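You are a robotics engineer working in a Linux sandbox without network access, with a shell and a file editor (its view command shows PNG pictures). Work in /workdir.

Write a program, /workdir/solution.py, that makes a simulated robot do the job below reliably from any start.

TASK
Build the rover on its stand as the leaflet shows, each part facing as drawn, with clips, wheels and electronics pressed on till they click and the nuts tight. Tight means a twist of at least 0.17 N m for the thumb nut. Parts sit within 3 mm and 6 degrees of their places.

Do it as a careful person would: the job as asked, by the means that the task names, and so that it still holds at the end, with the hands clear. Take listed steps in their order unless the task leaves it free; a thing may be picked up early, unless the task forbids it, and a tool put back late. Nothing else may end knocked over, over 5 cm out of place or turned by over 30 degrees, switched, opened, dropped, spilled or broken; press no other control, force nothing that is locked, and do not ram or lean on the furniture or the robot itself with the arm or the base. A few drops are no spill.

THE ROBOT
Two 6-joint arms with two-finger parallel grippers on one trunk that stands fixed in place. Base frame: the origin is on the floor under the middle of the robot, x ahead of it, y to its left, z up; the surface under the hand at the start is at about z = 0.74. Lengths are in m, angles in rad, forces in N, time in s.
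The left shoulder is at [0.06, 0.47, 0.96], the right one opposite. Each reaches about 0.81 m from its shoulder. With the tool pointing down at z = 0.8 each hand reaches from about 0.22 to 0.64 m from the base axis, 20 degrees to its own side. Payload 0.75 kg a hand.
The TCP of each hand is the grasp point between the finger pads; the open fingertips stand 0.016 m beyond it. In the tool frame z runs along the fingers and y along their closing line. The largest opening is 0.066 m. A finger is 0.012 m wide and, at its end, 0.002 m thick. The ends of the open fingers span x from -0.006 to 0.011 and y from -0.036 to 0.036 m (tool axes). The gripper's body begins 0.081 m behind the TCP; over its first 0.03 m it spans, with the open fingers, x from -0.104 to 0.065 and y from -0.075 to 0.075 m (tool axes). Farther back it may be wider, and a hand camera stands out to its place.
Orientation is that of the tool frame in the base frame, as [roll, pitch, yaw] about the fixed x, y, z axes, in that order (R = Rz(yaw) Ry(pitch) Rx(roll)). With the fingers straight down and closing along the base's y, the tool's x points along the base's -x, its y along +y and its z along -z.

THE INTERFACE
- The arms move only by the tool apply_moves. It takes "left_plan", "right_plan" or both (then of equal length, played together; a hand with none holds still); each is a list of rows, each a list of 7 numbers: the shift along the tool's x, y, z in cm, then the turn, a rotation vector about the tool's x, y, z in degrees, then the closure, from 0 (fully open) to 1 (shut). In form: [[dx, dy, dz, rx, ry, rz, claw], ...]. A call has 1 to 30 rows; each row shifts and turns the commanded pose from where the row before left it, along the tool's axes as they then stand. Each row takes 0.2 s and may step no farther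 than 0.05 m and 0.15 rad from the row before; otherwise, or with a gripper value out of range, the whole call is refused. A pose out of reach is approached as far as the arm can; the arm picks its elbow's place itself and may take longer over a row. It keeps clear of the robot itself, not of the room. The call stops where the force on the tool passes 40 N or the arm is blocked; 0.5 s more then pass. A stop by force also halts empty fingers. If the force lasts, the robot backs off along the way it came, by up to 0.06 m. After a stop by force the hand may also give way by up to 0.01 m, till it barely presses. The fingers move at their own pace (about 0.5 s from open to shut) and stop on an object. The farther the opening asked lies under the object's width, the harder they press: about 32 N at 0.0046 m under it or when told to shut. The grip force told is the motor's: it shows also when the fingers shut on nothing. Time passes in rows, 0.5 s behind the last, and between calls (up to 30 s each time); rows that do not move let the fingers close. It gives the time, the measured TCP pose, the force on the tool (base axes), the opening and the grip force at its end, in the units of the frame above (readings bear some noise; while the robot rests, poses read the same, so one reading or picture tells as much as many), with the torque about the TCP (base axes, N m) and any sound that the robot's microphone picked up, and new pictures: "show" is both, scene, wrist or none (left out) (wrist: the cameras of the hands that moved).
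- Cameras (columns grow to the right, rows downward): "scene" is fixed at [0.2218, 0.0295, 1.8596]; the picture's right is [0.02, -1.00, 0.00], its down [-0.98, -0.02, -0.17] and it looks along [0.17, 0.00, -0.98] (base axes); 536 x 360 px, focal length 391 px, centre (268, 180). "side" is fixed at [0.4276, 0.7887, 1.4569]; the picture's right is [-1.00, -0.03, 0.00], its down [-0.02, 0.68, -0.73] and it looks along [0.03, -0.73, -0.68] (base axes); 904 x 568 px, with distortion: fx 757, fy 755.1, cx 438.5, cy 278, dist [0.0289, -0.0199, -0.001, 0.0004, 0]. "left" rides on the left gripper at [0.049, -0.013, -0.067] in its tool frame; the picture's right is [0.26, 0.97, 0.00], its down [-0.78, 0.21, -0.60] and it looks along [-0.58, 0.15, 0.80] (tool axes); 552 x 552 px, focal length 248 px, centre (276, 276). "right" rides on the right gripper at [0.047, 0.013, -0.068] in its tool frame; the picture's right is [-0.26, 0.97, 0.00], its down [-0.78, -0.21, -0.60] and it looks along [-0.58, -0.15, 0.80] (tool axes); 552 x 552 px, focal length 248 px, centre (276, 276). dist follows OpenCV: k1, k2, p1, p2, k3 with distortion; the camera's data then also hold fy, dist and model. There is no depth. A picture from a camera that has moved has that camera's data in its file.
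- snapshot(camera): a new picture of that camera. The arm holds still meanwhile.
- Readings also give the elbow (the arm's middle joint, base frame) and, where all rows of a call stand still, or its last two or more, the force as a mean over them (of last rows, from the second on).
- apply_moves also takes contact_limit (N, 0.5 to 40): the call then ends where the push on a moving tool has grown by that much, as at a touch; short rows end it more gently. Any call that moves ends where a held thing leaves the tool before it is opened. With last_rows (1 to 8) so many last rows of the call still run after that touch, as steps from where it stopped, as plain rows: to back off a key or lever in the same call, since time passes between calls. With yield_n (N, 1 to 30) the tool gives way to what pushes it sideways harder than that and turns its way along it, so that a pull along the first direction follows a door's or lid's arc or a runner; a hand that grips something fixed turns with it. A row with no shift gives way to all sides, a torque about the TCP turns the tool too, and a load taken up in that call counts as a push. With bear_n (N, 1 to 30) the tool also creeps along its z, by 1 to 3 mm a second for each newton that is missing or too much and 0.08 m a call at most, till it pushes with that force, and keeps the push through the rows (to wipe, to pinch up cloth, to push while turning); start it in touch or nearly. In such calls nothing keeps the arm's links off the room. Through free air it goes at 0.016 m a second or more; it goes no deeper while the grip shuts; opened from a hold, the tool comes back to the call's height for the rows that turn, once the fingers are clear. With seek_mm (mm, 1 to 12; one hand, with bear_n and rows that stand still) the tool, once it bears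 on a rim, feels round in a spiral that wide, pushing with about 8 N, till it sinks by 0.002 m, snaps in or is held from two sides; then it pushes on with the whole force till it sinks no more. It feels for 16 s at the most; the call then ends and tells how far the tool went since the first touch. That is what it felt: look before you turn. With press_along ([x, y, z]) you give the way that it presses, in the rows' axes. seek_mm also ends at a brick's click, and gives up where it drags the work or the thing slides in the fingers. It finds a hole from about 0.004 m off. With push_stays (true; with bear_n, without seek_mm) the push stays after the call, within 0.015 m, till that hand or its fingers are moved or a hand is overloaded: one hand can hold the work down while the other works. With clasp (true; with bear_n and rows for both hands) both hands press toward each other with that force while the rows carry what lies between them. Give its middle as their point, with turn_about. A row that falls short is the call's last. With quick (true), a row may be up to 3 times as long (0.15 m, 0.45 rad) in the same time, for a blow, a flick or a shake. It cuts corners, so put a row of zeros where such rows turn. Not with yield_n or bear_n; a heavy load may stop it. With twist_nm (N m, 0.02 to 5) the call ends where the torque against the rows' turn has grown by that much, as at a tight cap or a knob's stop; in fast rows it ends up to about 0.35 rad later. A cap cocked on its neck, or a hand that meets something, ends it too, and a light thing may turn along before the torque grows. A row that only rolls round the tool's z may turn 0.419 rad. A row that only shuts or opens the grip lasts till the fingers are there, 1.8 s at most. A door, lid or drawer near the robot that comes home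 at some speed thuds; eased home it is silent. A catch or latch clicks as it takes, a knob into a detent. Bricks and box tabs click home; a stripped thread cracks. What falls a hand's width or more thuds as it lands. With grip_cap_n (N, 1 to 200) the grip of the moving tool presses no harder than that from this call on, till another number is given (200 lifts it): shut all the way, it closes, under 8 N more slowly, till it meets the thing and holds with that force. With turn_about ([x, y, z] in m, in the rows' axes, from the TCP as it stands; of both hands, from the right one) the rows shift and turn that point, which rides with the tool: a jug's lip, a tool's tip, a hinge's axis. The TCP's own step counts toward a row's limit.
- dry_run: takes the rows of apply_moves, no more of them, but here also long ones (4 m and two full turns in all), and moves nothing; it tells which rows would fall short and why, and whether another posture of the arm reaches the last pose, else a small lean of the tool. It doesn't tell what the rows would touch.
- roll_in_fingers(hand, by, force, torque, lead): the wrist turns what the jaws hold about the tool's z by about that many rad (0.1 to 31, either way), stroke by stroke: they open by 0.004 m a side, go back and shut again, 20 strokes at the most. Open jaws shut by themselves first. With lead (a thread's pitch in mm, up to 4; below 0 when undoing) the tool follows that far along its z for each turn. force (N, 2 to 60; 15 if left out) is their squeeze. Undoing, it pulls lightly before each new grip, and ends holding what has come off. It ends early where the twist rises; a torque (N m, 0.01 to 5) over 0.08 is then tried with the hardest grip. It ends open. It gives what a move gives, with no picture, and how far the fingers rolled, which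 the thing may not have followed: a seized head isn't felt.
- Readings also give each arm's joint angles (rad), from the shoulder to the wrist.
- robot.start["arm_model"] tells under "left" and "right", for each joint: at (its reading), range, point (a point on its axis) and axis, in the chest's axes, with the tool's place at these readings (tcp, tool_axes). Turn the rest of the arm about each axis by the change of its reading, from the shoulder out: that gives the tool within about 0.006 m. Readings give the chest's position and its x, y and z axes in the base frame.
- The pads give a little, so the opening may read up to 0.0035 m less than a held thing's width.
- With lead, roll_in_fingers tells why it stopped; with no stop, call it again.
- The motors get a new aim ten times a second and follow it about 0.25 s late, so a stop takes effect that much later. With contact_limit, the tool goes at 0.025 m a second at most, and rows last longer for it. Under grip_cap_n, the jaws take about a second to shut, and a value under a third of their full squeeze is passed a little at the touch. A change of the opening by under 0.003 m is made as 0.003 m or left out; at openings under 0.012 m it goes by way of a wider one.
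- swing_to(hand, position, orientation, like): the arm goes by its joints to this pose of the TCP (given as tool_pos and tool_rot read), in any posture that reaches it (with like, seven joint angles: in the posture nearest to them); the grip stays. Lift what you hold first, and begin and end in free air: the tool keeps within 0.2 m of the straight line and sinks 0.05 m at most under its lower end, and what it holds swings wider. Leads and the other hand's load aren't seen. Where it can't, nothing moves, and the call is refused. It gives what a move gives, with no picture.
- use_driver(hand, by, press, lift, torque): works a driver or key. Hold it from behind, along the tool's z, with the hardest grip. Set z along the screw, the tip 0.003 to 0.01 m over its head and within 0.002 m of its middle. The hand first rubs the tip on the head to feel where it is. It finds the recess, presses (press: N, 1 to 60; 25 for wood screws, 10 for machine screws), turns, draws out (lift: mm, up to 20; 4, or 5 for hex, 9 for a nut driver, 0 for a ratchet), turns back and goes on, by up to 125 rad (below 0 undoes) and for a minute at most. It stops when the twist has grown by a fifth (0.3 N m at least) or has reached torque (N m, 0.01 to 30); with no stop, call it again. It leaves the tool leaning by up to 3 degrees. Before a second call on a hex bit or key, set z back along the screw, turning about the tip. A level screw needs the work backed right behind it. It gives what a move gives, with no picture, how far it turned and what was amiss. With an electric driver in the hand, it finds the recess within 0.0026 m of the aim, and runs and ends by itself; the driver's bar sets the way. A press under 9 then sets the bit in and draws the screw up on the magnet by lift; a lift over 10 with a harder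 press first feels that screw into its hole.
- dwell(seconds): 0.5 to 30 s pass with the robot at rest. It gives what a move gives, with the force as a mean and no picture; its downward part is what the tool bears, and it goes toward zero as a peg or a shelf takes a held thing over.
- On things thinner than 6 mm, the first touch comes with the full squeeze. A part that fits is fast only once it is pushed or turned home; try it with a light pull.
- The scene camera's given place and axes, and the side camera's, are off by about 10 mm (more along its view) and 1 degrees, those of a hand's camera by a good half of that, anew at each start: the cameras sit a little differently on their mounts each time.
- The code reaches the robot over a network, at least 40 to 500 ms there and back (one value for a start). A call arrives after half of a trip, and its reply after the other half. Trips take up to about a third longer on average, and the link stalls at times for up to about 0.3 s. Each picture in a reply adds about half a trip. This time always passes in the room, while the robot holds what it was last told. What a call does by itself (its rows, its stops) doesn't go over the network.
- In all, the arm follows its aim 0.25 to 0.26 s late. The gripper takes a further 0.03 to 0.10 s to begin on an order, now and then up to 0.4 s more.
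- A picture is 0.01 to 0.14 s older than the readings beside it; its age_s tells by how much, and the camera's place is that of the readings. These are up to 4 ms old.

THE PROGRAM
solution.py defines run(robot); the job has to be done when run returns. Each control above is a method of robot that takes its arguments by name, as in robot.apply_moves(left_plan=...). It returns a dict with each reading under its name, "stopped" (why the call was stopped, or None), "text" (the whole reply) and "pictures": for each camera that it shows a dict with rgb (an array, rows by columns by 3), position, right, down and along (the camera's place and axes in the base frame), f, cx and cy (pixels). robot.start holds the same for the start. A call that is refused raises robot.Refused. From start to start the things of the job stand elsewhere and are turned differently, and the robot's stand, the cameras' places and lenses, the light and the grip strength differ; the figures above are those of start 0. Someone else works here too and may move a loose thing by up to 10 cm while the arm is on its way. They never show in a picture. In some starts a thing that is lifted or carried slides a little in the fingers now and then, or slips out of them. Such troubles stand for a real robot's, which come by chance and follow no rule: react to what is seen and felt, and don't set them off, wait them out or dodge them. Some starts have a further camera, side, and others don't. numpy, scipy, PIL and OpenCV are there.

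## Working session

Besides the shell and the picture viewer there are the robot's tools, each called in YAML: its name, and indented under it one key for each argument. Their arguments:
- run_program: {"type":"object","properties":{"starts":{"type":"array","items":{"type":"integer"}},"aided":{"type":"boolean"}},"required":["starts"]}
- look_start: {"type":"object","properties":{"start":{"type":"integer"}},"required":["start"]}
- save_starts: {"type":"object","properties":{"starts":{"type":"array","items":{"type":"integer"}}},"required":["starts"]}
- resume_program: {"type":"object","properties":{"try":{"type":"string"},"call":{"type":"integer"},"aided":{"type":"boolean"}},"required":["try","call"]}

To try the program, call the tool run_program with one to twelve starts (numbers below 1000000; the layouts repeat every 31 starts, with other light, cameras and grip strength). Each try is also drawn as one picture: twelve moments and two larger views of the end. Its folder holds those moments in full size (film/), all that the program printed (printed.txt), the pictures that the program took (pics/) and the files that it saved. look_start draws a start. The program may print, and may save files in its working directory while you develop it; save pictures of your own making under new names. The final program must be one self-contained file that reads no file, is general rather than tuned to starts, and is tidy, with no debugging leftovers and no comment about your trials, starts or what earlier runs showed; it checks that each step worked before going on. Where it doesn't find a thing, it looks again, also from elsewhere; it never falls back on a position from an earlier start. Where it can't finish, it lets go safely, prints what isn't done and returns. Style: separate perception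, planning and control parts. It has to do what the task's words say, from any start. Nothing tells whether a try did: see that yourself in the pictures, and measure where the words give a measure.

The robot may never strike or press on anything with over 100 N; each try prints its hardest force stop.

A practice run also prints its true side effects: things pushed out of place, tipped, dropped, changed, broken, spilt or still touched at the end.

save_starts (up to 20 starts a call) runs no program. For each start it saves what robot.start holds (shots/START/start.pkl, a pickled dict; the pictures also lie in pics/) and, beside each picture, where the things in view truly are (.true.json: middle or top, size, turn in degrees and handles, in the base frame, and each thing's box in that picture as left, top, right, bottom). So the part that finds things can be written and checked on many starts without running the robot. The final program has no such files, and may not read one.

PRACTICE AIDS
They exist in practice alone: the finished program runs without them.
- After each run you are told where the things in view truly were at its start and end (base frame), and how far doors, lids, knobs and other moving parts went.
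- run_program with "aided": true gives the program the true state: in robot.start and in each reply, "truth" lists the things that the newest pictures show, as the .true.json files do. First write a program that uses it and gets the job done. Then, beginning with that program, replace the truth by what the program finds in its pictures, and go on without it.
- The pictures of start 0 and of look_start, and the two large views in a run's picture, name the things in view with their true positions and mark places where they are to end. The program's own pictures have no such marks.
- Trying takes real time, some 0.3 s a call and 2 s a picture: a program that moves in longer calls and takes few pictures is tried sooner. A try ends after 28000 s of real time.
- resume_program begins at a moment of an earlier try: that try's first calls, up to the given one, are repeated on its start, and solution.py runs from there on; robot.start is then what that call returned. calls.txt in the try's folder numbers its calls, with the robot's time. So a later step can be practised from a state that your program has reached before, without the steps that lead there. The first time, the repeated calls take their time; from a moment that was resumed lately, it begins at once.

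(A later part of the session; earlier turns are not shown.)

```bash
cd /workdir && ls -la src dev tmp | head -120 && wc -l src/*.py
```

```text
dev:
total 132
drwxr-xr-x 2 agent agent 4096 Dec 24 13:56 .
drwxr-xr-x 9 agent agent 4096 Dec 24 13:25 ..
-rw-r--r-- 1 agent agent  272 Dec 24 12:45 cal_left.npy
-rw-r--r-- 1 agent agent  272 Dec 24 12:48 cal_right.npy
-rw-r--r-- 1 agent agent  322 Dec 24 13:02 fingers.pkl
-rw-r--r-- 1 agent agent 1401 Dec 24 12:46 fit_battery.pkl
-rw-r--r-- 1 agent agent 1511 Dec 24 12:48 fit_beacon.pkl
-rw-r--r-- 1 agent agent 1989 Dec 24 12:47 fit_board.pkl
-rw-r--r-- 1 agent agent 4497 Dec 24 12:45 fit_chassis.pkl
-rw-r--r-- 1 agent agent 1516 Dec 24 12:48 fit_clip.pkl
-rw-r--r-- 1 agent agent 2171 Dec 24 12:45 fit_deck.pkl
-rw-r--r-- 1 agent agent 1553 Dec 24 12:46 fit_motor.pkl
-rw-r--r-- 1 agent agent  723 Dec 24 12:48 fit_nut.pkl
-rw-r--r-- 1 agent agent 2052 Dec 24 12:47 fit_sensor.pkl
-rw-r--r-- 1 agent agent 1722 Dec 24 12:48 fit_stand.pkl
-rw-r--r-- 1 agent agent 1661 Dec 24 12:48 fit_wheel.pkl
-rw-r--r-- 1 agent agent 3371 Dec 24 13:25 head.py
-rw-r--r-- 1 agent agent 1228 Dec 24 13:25 lib.py
-rw-r--r-- 1 agent agent 7280 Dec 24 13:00 models0.py
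-rw-r--r-- 1 agent agent 5921 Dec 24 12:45 shapefit.py
-rw-r--r-- 1 agent agent 5144 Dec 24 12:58 stands.pkl
-rw-r--r-- 1 agent agent  138 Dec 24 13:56 sub.py
-rw-r--r-- 1 agent agent  296 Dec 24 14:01 t_survey.py
-rw-r--r-- 1 agent agent 1031 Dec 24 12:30 x1.py
-rw-r--r-- 1 agent agent 2265 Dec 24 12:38 x2.py
-rw-r--r-- 1 agent agent  872 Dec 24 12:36 x3.py
-rw-r--r-- 1 agent agent 1352 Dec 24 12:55 x4.py
-rw-r--r-- 1 agent agent 1166 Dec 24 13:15 x5.py
-rw-r--r-- 1 agent agent 3700 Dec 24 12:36 xlib.py

src:
total 120
drwxr-xr-x 2 agent agent  4096 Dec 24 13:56 .
drwxr-xr-x 9 agent agent  4096 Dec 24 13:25 ..
-rw-r--r-- 1 agent agent  7881 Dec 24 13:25 a_geometry.py
-rw-r--r-- 1 agent agent 13792 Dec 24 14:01 b_models.py
-rw-r--r-- 1 agent agent  5438 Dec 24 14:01 b_zrobot.py
-rw-r--r-- 1 agent agent 19990 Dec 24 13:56 c_vision.py
-rw-r--r-- 1 agent agent 10676 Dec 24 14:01 d_map.py
-rw-r--r-- 1 agent agent 10442 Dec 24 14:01 e_finder.py
-rw-r--r-- 1 agent agent  6211 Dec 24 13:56 f_planning.py
-rw-r--r-- 1 agent agent 11253 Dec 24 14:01 f_transfer.py
-rw-r--r-- 1 agent agent  8156 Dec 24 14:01 g_control.py
-rw-r--r-- 1 agent agent  5178 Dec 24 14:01 h_job.py

tmp:
total 629576
drwxr-xr-x 2 agent agent     4096 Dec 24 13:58 .
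drwxr-xr-x 9 agent agent     4096 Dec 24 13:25 ..
-rw-r--r-- 1 agent agent  1803333 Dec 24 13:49 a.png
-rw-r--r-- 1 agent agent  2594792 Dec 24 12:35 a0.png
-rw-r--r-- 1 agent agent  2912711 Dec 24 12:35 a1.png
-rw-r--r-- 1 agent agent  3177703 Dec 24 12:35 a2.png
-rw-r--r-- 1 agent agent      394 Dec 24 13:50 allfind.sh
-rw-r--r-- 1 agent agent  5002828 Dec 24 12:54 b.png
-rw-r--r-- 1 agent agent      537 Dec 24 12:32 bp.py
-rw-r--r-- 1 agent agent     1014 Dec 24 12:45 f1.py
-rw-r--r-- 1 agent agent     2144 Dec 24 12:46 f2.py
-rw-r--r-- 1 agent agent     1193 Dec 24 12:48 f3.py
-rw-r--r-- 1 agent agent     5611 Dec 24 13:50 find0.txt
-rw-r--r-- 1 agent agent     4169 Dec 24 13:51 find1.txt
-rw-r--r-- 1 agent agent     4721 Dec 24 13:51 find12.txt
-rw-r--r-- 1 agent agent     4512 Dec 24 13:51 find17.txt
-rw-r--r-- 1 agent agent     3582 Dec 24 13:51 find19.txt
-rw-r--r-- 1 agent agent     3957 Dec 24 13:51 find2.txt
-rw-r--r-- 1 agent agent     4098 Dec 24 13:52 find23.txt
-rw-r--r-- 1 agent agent     4202 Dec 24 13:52 find26.txt
-rw-r--r-- 1 agent agent     4272 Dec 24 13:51 find6.txt
-rw-r--r-- 1 agent agent     4745 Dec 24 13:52 find8.txt
-rw-r--r-- 1 agent agent     4333 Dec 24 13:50 find9.txt
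-rw-r--r-- 1 agent agent       99 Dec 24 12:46 flt.sh
-rw-r--r-- 1 agent agent 55114312 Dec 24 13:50 found0.pkl
-rw-r--r-- 1 agent agent 55119247 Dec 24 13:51 found1.pkl
-rw-r--r-- 1 agent agent 55112754 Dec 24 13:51 found12.pkl
-rw-r--r-- 1 agent agent 55112817 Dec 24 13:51 found17.pkl
-rw-r--r-- 1 agent agent 55126869 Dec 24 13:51 found19.pkl
-rw-r--r-- 1 agent agent 55125220 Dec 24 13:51 found2.pkl
-rw-r--r-- 1 agent agent 55114354 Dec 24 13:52 found23.pkl
-rw-r--r-- 1 agent agent 55127859 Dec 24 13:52 found26.pkl
-rw-r--r-- 1 agent agent 55124218 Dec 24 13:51 found6.pkl
-rw-r--r-- 1 agent agent 55123619 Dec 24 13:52 found8.pkl
-rw-r--r-- 1 agent agent 55118706 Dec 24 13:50 found9.pkl
-rw-r--r-- 1 agent agent      431 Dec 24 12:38 fr.py
-rw-r--r-- 1 agent agent      821 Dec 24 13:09 fr2.py
-rw-r--r-- 1 agent agent      351 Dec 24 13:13 fr3.py
-rw-r--r-- 1 agent agent      346 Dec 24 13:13 fr4.py
-rw-r--r-- 1 agent agent      891 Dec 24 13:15 fr5.py
-rw-r--r-- 1 agent agent      748 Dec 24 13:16 fr6.py
-rw-r--r-- 1 agent agent     1136 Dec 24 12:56 g1.py
-rw-r--r-- 1 agent agent     1384 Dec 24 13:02 g2.py
-rw-r--r-- 1 agent agent      976 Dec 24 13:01 g3.py
-rw-r--r-- 1 agent agent      516 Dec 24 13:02 g4.py
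-rw-r--r-- 1 agent agent     1271 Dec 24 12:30 k.py
-rw-r--r-- 1 agent agent      920 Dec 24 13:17 l1.py
-rw-r--r-- 1 agent agent      471 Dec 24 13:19 l2.py
-rw-r--r-- 1 agent agent      960 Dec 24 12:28 lst.py
-rw-r--r-- 1 agent agent      628 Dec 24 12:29 lst2.py
-rw-r--r-- 1 agent agent  1425775 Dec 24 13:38 m0.png
-rw-r--r-- 1 agent agent  1556816 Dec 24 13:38 m1.png
-rw-r--r-- 1 agent agent  1514115 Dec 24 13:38 m12.png
-rw-r--r-- 1 agent agent  1455691 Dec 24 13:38 m17.png
-rw-r--r-- 1 agent agent  1434142 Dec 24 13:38 m19.png
-rw-r--r-- 1 agent agent  1430668 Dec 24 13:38 m2.png
-rw-r--r-- 1 agent agent  1361539 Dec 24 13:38 m26.png
-rw-r--r-- 1 agent agent  1255312 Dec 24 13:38 m8.png
-rw-r--r-- 1 agent agent  1314697 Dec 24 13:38 m9.png
-rw-r--r-- 1 agent agent      448 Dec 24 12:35 mont.py
-rw-r--r-- 1 agent agent      304 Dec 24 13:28 mv.py
-rw-r--r-- 1 agent agent     2010 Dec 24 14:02 o1.txt
-rw-r--r-- 1 agent agent     1149 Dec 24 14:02 o2.txt
-rw-r--r-- 1 agent agent     1878 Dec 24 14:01 p1.py
-rw-r--r-- 1 agent agent     1578 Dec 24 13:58 p2.py
-rw-r--r-- 1 agent agent     1200 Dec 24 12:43 rect.py
-rw-r--r-- 1 agent agent     1505 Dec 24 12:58 s1.py
-rw-r--r-- 1 agent agent  2831666 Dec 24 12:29 scenes0.png
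-rw-r--r-- 1 agent agent  2927401 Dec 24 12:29 scenes1.png
-rw-r--r-- 1 agent agent  2782638 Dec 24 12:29 scenes2.png
-rw-r--r-- 1 agent agent  1277230 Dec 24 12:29 scenes3.png
  206 src/a_geometry.py
  249 src/b_models.py
  111 src/b_zrobot.py
  364 src/c_vision.py
  209 src/d_map.py
  203 src/e_finder.py
  130 src/f_planning.py
  206 src/f_transfer.py
  146 src/g_control.py
  102 src/h_job.py
 1926 total
```

```bash
cd /workdir && cat src/a_geometry.py src/b_models.py
```

```text
"""Builds the rover kit on its stand.

Lengths are in mm and angles in rad; poses are 4 x 4 matrices in the robot's base frame.
Parts: geometry, models of the kit, perception, planning, control, and the job itself.
"""
import copy
import functools
import itertools

import cv2
import numpy as np
from scipy.spatial import ConvexHull
from scipy.spatial.transform import Rotation

# ======================================================================================
# Geometry
# ======================================================================================

DEG = np.pi / 180
EX, EY, EZ = np.eye(3)
TABLE_Z = 740.0


def norm(v):
    return float(np.linalg.norm(v))


def unit(v):
    v = np.asarray(v, float)
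    return v / np.maximum(np.linalg.norm(v, axis=-1, keepdims=True), 1e-12)


def rot(vector):
    """Rotation matrix of a rotation vector."""
    return cv2.Rodrigues(np.asarray(vector, float))[0]


def rotvec(matrix):
    return Rotation.from_matrix(matrix[:3, :3]).as_rotvec()


def angle_between(a, b):
    return float(np.arccos(np.clip(unit(a) @ unit(b), -1, 1)))


def turn_onto(a, b):
    """The shortest rotation that takes direction a to direction b."""
    axis = np.cross(a, b)
    if norm(axis) < 1e-9:
        axis = np.cross(a, EX if abs(unit(a)[0]) < 0.9 else EY)
    return rot(unit(axis) * angle_between(a, b))


def pose(position=(0, 0, 0), rotation=np.eye(3)):
    T = np.eye(4)
    T[:3, :3], T[:3, 3] = rotation, position
    return T


def spin(vector, about=(0, 0, 0)):
    """Rigid turn by a rotation vector about a point."""
    R = rot(vector)
    return pose(np.asarray(about, float) - R @ about, R)


def inv(T):
    return pose(-T[:3, :3].T @ T[:3, 3], T[:3, :3].T)


def apply(T, points):
    return np.asarray(points, float) @ T[:3, :3].T + T[:3, 3]


def orthonormal(R):
    u, _, v = np.linalg.svd(R)
    return u @ v


def twist(step, about):
    """Rigid motion of a 6-vector (shift, turn about a point)."""
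    return pose(step[:3]) @ spin(step[3:], about)


def carried_along(points, origins, axes):
    """Shift and turn at points for a unit turn about each axis."""
    return np.concatenate([np.cross(axes, points - origins), axes], -1)


def gap(A, B):
    """Shift and turn, in the outer frame, that lead from pose A to pose B."""
    return np.r_[B[:3, 3] - A[:3, 3], rotvec(B[:3, :3] @ A[:3, :3].T)]


def blend(A, B, share):
    return twist(gap(A, B) * share, A[:3, 3]) @ A


def wrap(angle):
    return (angle + np.pi) % (2 * np.pi) - np.pi


def along(axis, u, v, w):
    """Points from coordinates across (u, v) and along (w) a named axis."""
    u, v, w = np.broadcast_arrays(u, v, w)
    order = {"x": (w, u, v), "y": (u, w, v), "z": (u, v, w)}[axis]
    return np.stack(order, -1).reshape(-1, 3).astype(float)


def box(x, y, z):
    return np.array(list(itertools.product(x, y, z)), float)


def lathe(profile, at=(0, 0), axis="z", sides=16):
    """Corners of a round body, from (radius, height) pairs."""
    a = np.arange(sides) * 2 * np.pi / sides
    r, h = np.array(profile, float).T[:, :, None]
    r = r * 2 / (1 + np.cos(np.pi / sides))
    return along(axis, at[0] + r * np.cos(a), at[1] + r * np.sin(a), h)


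def rod(radius, span, at=(0, 0), axis="z", sides=16):
    return lathe([(radius, span[0]), (radius, span[1])], at, axis, sides)


def slab(half_x, half_y, radius, z):
    """Corners of a plate with rounded corners."""
    a = (np.arange(4)[:, None] + np.linspace(0, 1, 5)).ravel() * np.pi / 2
    sx, sy = np.repeat([1, -1, -1, 1], 5), np.repeat([1, 1, -1, -1], 5)
    x, y = sx * (half_x - radius) + radius * np.cos(a), sy * (half_y - radius) + radius * np.sin(a)
    return along("z", x, y, np.array(z, float)[:, None])


class Solid:
    """A convex body of one material."""

    def __init__(self, corners, material):
        self.corners, self.material = corners, material
        hull = ConvexHull(corners)
        _, first = np.unique(hull.equations.round(5), axis=0, return_index=True)
        self.normals, self.offsets = hull.equations[first, :3], hull.equations[first, 3]
        self.centre = (corners.min(0) + corners.max(0)) / 2
        self.radius = np.linalg.norm(corners - self.centre, axis=1).max()
        self.edges = []
        for f, (triangle, beside) in enumerate(zip(hull.simplices, hull.neighbors)):
            for k, g in enumerate(beside):
                n1, n2 = hull.equations[f, :3], hull.equations[g, :3]
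                if g > f and n1 @ n2 < 0.99999:
                    self.edges.append((triangle[k - 1], triangle[k - 2], n1, n2))


class Shape:
    """A rigid thing made of convex solids, with points spread along its edges."""

    def __init__(self, pieces, spacing=2.0):
        self.pieces, self.solids = pieces, [Solid(corners, material) for corners, material in pieces]
        self.corners = np.vstack([s.corners for s in self.solids])
        self.low, self.high = self.corners.min(0), self.corners.max(0)
        self.centre = (self.low + self.high) / 2
        self.radius = np.linalg.norm(self.corners - self.centre, axis=1).max()
        self.centres = np.array([s.centre for s in self.solids])
        self.radii = np.array([s.radius for s in self.solids])
        rows, start = [], 0
        for number, solid in enumerate(self.solids):
            for i, j, n1, n2 in solid.edges:
                length = norm(solid.corners[i] - solid.corners[j])
                count = max(1, round(length / spacing))
                if length > 0.3:
                    rows += [(start + i, start + j, number, (k + 0.5) / count, length / count, *n1, *n2)
                             for k in range(count)]
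            start += len(solid.corners)
        rows = np.array(rows)
        self.ends, self.owner = rows[:, :2].astype(int), rows[:, 2].astype(int)
        self.share, self.length = rows[:, 3:4], rows[:, 4]
        self.n1, self.n2 = rows[:, 5:8], rows[:, 8:11]
        a, b = self.corners[self.ends[:, 0]], self.corners[self.ends[:, 1]]
        self.points, self.tangents = a + (b - a) * self.share, unit(b - a)
        self.sharp = (self.n1 * self.n2).sum(1) < np.cos(35 * DEG)
        self.probes = np.vstack([self.corners, self.points])
        self.planes = np.vstack([np.c_[s.normals, s.offsets] for s in self.solids])
        self.faces = np.array([len(s.normals) for s in self.solids])

    def distances(self, points, chosen=None):
        """How far points (own frame) lie outside each solid, or each chosen one; never more than it really is."""
        chosen = np.ones(len(self.solids), bool) if chosen is None else chosen
        planes, faces = self.planes[np.repeat(chosen, self.faces)], self.faces[chosen]
        return np.maximum.reduceat(planes[:, :3] @ points.T + planes[:, 3:], np.cumsum(faces) - faces, axis=0)

    def cast(self, origin, rays):
        """Distance, solid and normal of the first hit of unit rays (own frame)."""
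        distance, owner = np.full(len(rays), np.inf), np.full(len(rays), -1)
        normal = np.zeros((len(rays), 3))
        to = self.centres - origin
        ahead = to @ rays.T
        near = ((to ** 2).sum(1) - self.radii ** 2)[:, None] < ahead * np.abs(ahead)
        for number in np.flatnonzero(near.any(1)):
            solid, index = self.solids[number], np.flatnonzero(near[number])
            slope = rays[index] @ solid.normals.T
            slope[np.abs(slope) < 1e-12] = 1e-12
            t = -(solid.normals @ origin + solid.offsets) / slope
            entry = np.where(slope < 0, t, -np.inf)
            face = entry.argmax(1)
            first = entry[np.arange(len(index)), face]
            hit = (first < np.where(slope > 0, t, np.inf).min(1)) & (first > 0) & (first < distance[index])
            index = index[hit]
            distance[index], owner[index], normal[index] = first[hit], number, solid.normals[face[hit]]
        return distance, owner, normal
# ======================================================================================
# Models of the kit. The rover's frame: x across, y to the rear, z up from the chassis plate.
# ======================================================================================

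SIDES = (-1, 1)
POSTS = [(43, 73.5), (-43, 73.5), (38, -71.5), (-38, -71.5)]
STAND_HEIGHT, PLATE = 40.0, 4.0


def mark(radius, z, at=(0, 0)):
    """The mouth of a hole in a level face."""
    return rod(radius, (z, z + 0.05), at, sides=12), "hole"


def stand_pieces():
    top = STAND_HEIGHT
    pieces = [(box((-27, 27), (-45.5, 74.5), (0, top)), "wood"), (box((-45, 45), (-35.5, 64.5), (0, 3.5)), "white")]
    pieces += [(lathe([(r, top), (r, top + 9.5), (r - 1.4, top + 13)], (0, y), sides=12), "metal")
               for r, y in ((2.4, 2.5), (3.9, 62.5))]
    return pieces + [mark(3.1, 3.5, (37 * k, y)) for k in SIDES for y in (-25.5, 54.5)]


def chassis_pieces():
    pieces = [(slab(52.5, 83.5, 9, (-PLATE, 0)), "blue"), mark(2.3, 0, (0, 2.5)), mark(3.95, 0, (0, 62.5)),
              (rod(8, (-21, -PLATE), (0, -68)), "other")]
    for at in POSTS:
        pieces += [(rod(2.2, (0, 45.6), at, sides=12), "blue"),
                   (lathe([(2.47, 45.6), (2.47, 60.7), (1.5, 62.2)], at, sides=12), "metal")]
    for k in SIDES:
        walls = [((36, 38.6), (-60.1, -14.9), 8.5), ((22.3, 36), (-60.1, -57.5), 8.5), ((22.3, 36), (-17.5, -14.9), 8.5),
                 ((28.8, 49.3), (-11.9, -9.5), 7.2), ((28.8, 49.3), (61.5, 63.9), 7.2)]
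        walls += [(x, y, 7.2) for x in ((26.4, 28.8), (49.3, 51.7)) for y in ((-11.9, 13.6), (31.3, 63.9))]
        pieces += [(box(k * np.array(x), y, (0, height)), "blue") for x, y, height in walls]
    return pieces


def deck_pieces():
    pieces = [(slab(52.5, 83.5, 9, (-PLATE, 0)), "white"), (box((-22, 22), (-13.5, -3.5), (18, 27.6)), "black"),
              (rod(9, (0, 8.4), (0, -37.5)), "black"), mark(4.26, 8.4, (0, -37.5)),
              (box((-10.9, 10.9), (-74.4, -64.4), (0, 9.8)), "black"),
              (box((-6.2, 6.2), (-70.7, -68.1), (9.8, 9.85)), "hole")]
    pieces += [mark(2.9, 0, at) for at in POSTS]
    for k in SIDES:
        pieces += [(box((14 * k, 22 * k), (-13.5, -3.5), (0, 18)), "black")]
        for y in (16.5, 72.5):
            pieces += [(rod(3.5, (0, 4.8), (21 * k, y), sides=12), "metal"),
                       (lathe([(1.5, 4.8), (1.5, 9.4), (0.75, 10.9)], (21 * k, y), sides=8), "metal")]
    return pieces


def battery_pieces():
    return [(slab(35, 19, 4.3, (0, 20.4)), "green"), (box((-25, 25), (-13, 13), (20.4, 20.6)), "white")]


def motor_pieces():
    return [(box((-9.6, 9.6), (-12.8, 34.5), (-11, 11)), "yellow"), (rod(10.1, (-31.2, -12.8), axis="y"), "metal"),
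            (rod(10.1, (-35, -31.2), axis="y"), "black"),
            (lathe([(2.56, 9.6), (2.56, 25), (1.6, 27)], (23.6, 0), "x", 12), "white")]


def clip_pieces():
    depth = (-7.6, 7.6)
    legs = [(np.vstack([box((9.9 * k, 13.3 * k), depth, (-15.2, 4.4)), box((11.1 * k, 13.3 * k), depth, (-17.6,))]), "red")
            for k in SIDES]
    return legs + [(box((-13.3, 13.3), depth, (4.4, 8.4)), "red"), (box((-6, 6), depth, (8.4, 18)), "red")]


def wheel_pieces():
    """The axle lies along x; the spoked side faces +x."""
    return [(lathe([(30.2, -12.7), (32.5, -9.2), (32.5, 9.2), (30.2, 12.7)], axis="x", sides=32), "black"),
            (rod(24.3, (-12.8, 12.8), axis="x", sides=24), "yellow"), (rod(3, (-12.85, -12.8), axis="x"), "hole")]


def spacer_pieces():
    return [(rod(6, (-21, 21)), "metal"), mark(3.2, 21), mark(3.2, -21.05)]


def nut_pieces():
    return [(rod(12, (4, 13), sides=24), "brass"), (rod(7, (0, 4)), "brass"), mark(2.75, 13), mark(2.75, -0.05)]


def board_pieces():
    pieces = [(slab(26.7, 34, 3.3, (0, 1.6)), "green"), (box((-7.1, 7.1), (19.9, 34), (1.6, 12)), "white"),
              (box((-6.9, 6.9), (-8.9, 4.9), (1.6, 2.8)), "hole")]
    for k in SIDES:
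        pieces += [(box((21.5 * k, 26.6 * k), (-22, 22), (1.6, 10.1)), "black")]
        pieces += [mark(1.9, 1.6, (21 * k, y)) for y in (-28, 28)]
    return pieces


def sensor_pieces():
    blade = np.vstack([box((-6, 6), (-1.1, 1.1), (0, -6.5)), box((-5.3, 5.3), (-0.4, 0.4), (-8,))])
    pieces = [(box((-22.5, 22.5), (-0.8, 0.6), (5, 26)), "blue"), (box((-14, 14), (0.6, 1.9), (10, 21)), "black"),
              (box((-8, 8), (-2.1, 2.1), (0, 5)), "black"), (blade, "brass")]
    return pieces + [(rod(8, (-13, -0.8), (12.8 * k, 15.5), "y"), "metal") for k in SIDES]


def beacon_pieces():
    return [(rod(10.65, (0, 9)), "black"), (lathe([(10.25, 9), (10.25, 21), (8.15, 26)]), "orange"),
            (lathe([(2.6, -8), (3.7, -7), (3.7, 0)], sides=12), "black")]


def leaflet_pieces():
    sheet = box((0, 1.5), (-210, 210), (0, 297)) @ rot(30 * DEG * EY).T
    return [(sheet, "white")]


def peg_plate_pieces():
    pegs = [(rod(2, (8, 20), (25 * i, 28 * j), sides=8), "wood") for i in SIDES for j in SIDES]
    return pegs + [(box((-40, 40), (-45, 45), (0, 8)), "wood")]


def deck_rest_pieces():
    bars = [(box((-45, 45), (38 * k, 50 * k), (0, 12)), "wood") for k in SIDES]
    return bars + [(box((-6, 6), (-38, 38), (0, 4.5)), "wood")]


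def socket_block_pieces():
    boxes = [((-45, -11), (-17, 17), (0, 12)), ((-11, 11), (-17, 17), (0, 6)), ((11, 45), (-17, 17), (0, 12)),
             ((11, 45), (-14, -7.5), (12, 18.5))]
    return [(box(*spans), "wood") for spans in boxes]


class Kind:
    """A sort of part: its shape, the ways it can lie and the places where it can be pinched.

    clues: material, least and most area and height over the table of patches that give it away.
    downs: own directions that point down when it lies on the table, the usual ones first.
    pinches: middle, closing direction, width and cost of each pair of faces that the fingers can take.
    axle: its axis, if it is round; halves: axes about which half a turn changes nothing.
    perches: heights of its origin at which it may be found upright on a holder.
    """

    def __init__(self, name, pieces, clues=(), downs=(-EZ,), pinches=(), axle=None, halves=(), perches=()):
        self.name, self.clues, self.pinches, self.axle = name, clues, pinches, axle
        self.shape, self.body = Shape(pieces, 2.0), Shape([piece for piece in pieces if piece[1] != "hole"], 4.0)
        self.flips = [np.eye(4)] + [spin(np.pi * axis) for axis in halves]
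        spins = [np.eye(4)] if axle is None else [spin(k * 15 * DEG * axle) for k in range(24)]
        self.symmetries = np.array([flip @ turn for flip in self.flips for turn in spins])
        self.rests = [self.resting(unit(down)) for down in downs]
        self.perches = [pose((0, 0, TABLE_Z + height)) for height in perches]

    def resting(self, down):
        """The pose, over the base's origin, in which it lies on the table on its face in this direction."""
        planes = ConvexHull(self.body.corners).equations
        centre = self.body.centre if self.axle is None else self.axle * (self.axle @ self.body.centre)
        face = planes[np.argmax(planes[:, :3] @ down / -(planes[:, :3] @ centre + planes[:, 3]))]
        R = turn_onto(face[:3], -EZ)
        return pose([*-(R @ centre)[:2], TABLE_Z - face[3]], R)

    def headings(self, T, count):
        """A level pose turned to so many headings, or to one if that makes no difference."""
        upright = self.axle is not None and abs(T[2, :3] @ self.axle) > 0.9
        return [spin(2 * np.pi * k / count * EZ) @ T for k in range(1 if upright else count)]

    def stances(self):
        """The poses, over the base's origin, in which it may be found."""
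        count = int(np.clip(self.shape.radius * 0.7, 18, 60))
        return [T for level in self.perches[:1] + self.rests for T in self.headings(level, count)]

    def nearest(self, T, wanted):
        """Of all poses that look just like T, the one turned most like another."""
        poses = [T @ flip for flip in self.flips]
        if self.axle is not None:
            poses = [pose(P[:3, 3], turn_onto(wanted[:3, :3] @ self.axle, P[:3, :3] @ self.axle) @ wanted[:3, :3])
                     for P in poses]
        return max(poses, key=lambda P: (P[:3, :3] * wanted[:3, :3]).sum())

    def settled(self, T, levels=None):
        """The pose nearest to T in which it lies on the table or a holder, or as in one of the given poses."""
        options = []
        for rest, flip in itertools.product(levels or self.rests + self.perches, self.flips):
            up = (rest @ flip)[2, :3]
            if self.axle is not None:
                lengthwise = up @ self.axle
                across = unit(T[2, :3] - self.axle * (T[2, :3] @ self.axle) + 1e-9 * EY)
                up = lengthwise * self.axle + np.sqrt(max(0.0, 1 - lengthwise ** 2)) * across
            options.append((norm([rest[2, 3] - T[2, 3], *100 * (up - T[2, :3])]), rest[2, 3], up))
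        _, height, up = min(options, key=lambda option: option[0])
        return pose([*T[:2, 3], height], turn_onto(T[:3, :3] @ up, EZ) @ T[:3, :3])


STAND = Kind("stand", stand_pieces())
LEAFLET = Kind("leaflet", leaflet_pieces(), downs=[], perches=[0])
PEG_PLATE = Kind("peg plate", peg_plate_pieces(), [("wood", 2500, 12000, 8)], halves=[EZ])
DECK_REST = Kind("deck rest", deck_rest_pieces(), [("wood", 1200, 6000, 10)], halves=[EZ])
SOCKET_BLOCK = Kind("socket block", socket_block_pieces(), [("wood", 1200, 6000, 10)])
CHASSIS = Kind("chassis", chassis_pieces(), [("blue", 4000, 35000, 25)], perches=[23.7],
               pinches=[((0, 2, 5), EX, 57.6, 0), ((0, 2, 6.6), EX, 57.6, 0.5)])
DECK = Kind("upper deck", deck_pieces(), [("black", 200, 3000, 25)], perches=[16],
            pinches=[((0, -8.5, 22), EY, 10, 0.3), ((0, -8.5, 19), EX, 44, 0)])
BATTERY = Kind("battery", battery_pieces(), [("green", 300, 5500, 15)], halves=[EZ],
               pinches=[((0, 0, 11), EY, 38, 0)] + [((x, 0, 15), EY, 38, 0.03 * abs(x)) for x in (-20, -10, 10, 20)])
MOTOR = Kind("motor", motor_pieces(), [("yellow", 400, 4000, 14)], [-EZ, EZ, -EX],
             [((0, -4, z), EX, 19.2, 0) for z in (-3, 3)] + [((0, -4, 0), EZ, 22, 0.2)])
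CLIP = Kind("clip", clip_pieces(), [("red", 120, 2000, 9)], [EY, -EZ, EX], halves=[EZ],
            pinches=[((0, 0, 3), EX, 26.6, 0), ((0, 0, 14), EX, 12, 0.4), ((0, 0, 11), EY, 15.2, 0.2)])
WHEEL = Kind("wheel", wheel_pieces(), [("black", 650, 8500, 38)], [EX, -EX], [((0, 0, 20), EX, 25.6, 0), ((0, 0, 26), EX, 25.6, 0.2)],
             axle=EX, perches=[36])
SPACER = Kind("spacer", spacer_pieces(), [("hole", 3, 70, 42), ("hole", 3, 70, 50), ("metal", 200, 1000, 7)], [-EZ, EX],
              [((0, 0, 12), EX, 12, 0), ((0, 0, 0), EX, 12, 0.3)], axle=EZ, halves=[EX], perches=[29, 24.7])
NUT = Kind("thumb nut", nut_pieces(), [("hole", 3, 60, 13), ("brass", 100, 1150, 9)], [-EZ, EZ],
           [((0, 0, 8.5), EX, 24, 0)], axle=EZ)
BOARD = Kind("board", board_pieces(), [("green", 500, 7000, 3)],
             pinches=[((0, 0, 7), EX, 53.3, 0), ((0, 0, 8.6), EX, 53.3, 0.3)] + [((0, 14 * k, 8.3), EX, 53.3, 0.7) for k in SIDES])
SENSOR = Kind("sensor", sensor_pieces(), [("blue", 100, 3000, 12)], [-EY, EY, (0, -0.4, 1)],
              [((0, -6, 15.5), EX, 41.6, 0)] + [((12.8 * k, -6, 15.5), EZ, 16, 0.6) for k in SIDES])
BEACON = Kind("beacon", beacon_pieces(), [("orange", 110, 1500, 12)], [EX, EZ], [((0, 0, 11), EX, 20.8, 0)], axle=EZ)

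HOLDERS = [PEG_PLATE, SOCKET_BLOCK, DECK_REST]
KIT = {CHASSIS: 1, DECK: 1, WHEEL: 2, BATTERY: 1, MOTOR: 2, BOARD: 1, CLIP: 2, BEACON: 1, SENSOR: 1, NUT: 4, SPACER: 4}


class Seat:
    """A part's place on the rover.

    host: the kind that carries it; T: its pose in the host's frame; way: the direction in which it goes on.
    depth: how far it goes from the first touch; tips: its points that touch first.
    fix: how it is made fast: "drop", "click", "squeeze" or "screw"; crown: its point that takes a push.
    """

    def __init__(self, kind, host, T, depth, tips, fix="drop", crown=None, way=-EZ):
        self.kind, self.host, self.T, self.depth, self.way = kind, host, T, depth, way
        self.tips, self.fix, self.crown = np.array(tips, float), fix, crown


def assembly_steps():
    """The leaflet's steps, each a list of seats."""
    return [
        [Seat(CHASSIS, STAND, pose((0, 0, STAND_HEIGHT + PLATE)), 13, [(0, 2.5, -PLATE), (0, 62.5, -PLATE)])],
        [Seat(BATTERY, CHASSIS, pose((0, -37.5, 0)), 8.5, box((-33, 33), (-17, 17), (0,)))],
        [Seat(MOTOR, CHASSIS, pose((39.05 * k, 26, 11), rot((k - 1) * np.pi / 2 * EY)), 7.2,
              [(0, -35, -11 * k), (0, 34.5, -11 * k)]) for k in SIDES],
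        [Seat(CLIP, CHASSIS, pose((39.05 * k, 22.45, 17.6)), 22, box((-11, 11), (0,), (-17.6,)), "click", (0, 0, 18))
         for k in SIDES],
        [Seat(WHEEL, CHASSIS, pose((66.5 * k, 49.6, 11), rot((k - 1) * np.pi / 2 * EZ)), 12.4, [(-12.8, 0, 0)],
              "squeeze", way=-k * EX) for k in SIDES],
        [Seat(SPACER, CHASSIS, pose((*at, 21)), 62.2, [(0, 0, -21)]) for at in POSTS],
        [Seat(DECK, CHASSIS, pose((0, 0, 46)), 20.2, [(*at, -PLATE) for at in POSTS])],
        [Seat(NUT, CHASSIS, pose((*at, 46)), 16.2, [(0, 0, 0)], "screw") for at in POSTS],
        [Seat(BOARD, DECK, pose((0, 44.5, 4.8)), 6.1, box((-21, 21), (-28, 28), (0,)), "click", (0, -2, 2.8))],
        [Seat(BEACON, DECK, pose((0, -37.5, 8.4)), 8, [(0, 0, -8)], "click", (0, 0, 26))],
        [Seat(SENSOR, DECK, pose((0, -69.4, 9.8)), 8, box((-6, 6), (0,), (-8,)), "click", (0, 0, 26))]]


def rover_shadow(wheels):
    """The space under and around the rover, in the stand's frame, with or without that of its wheels."""
    boxes = [box((-53, 53), (-84, 84), (0, 110))] + [box((-100, 100), (15, 84), (0, 90))] * wheels
    return Shape([(corners, "other") for corners in boxes], 8)
```

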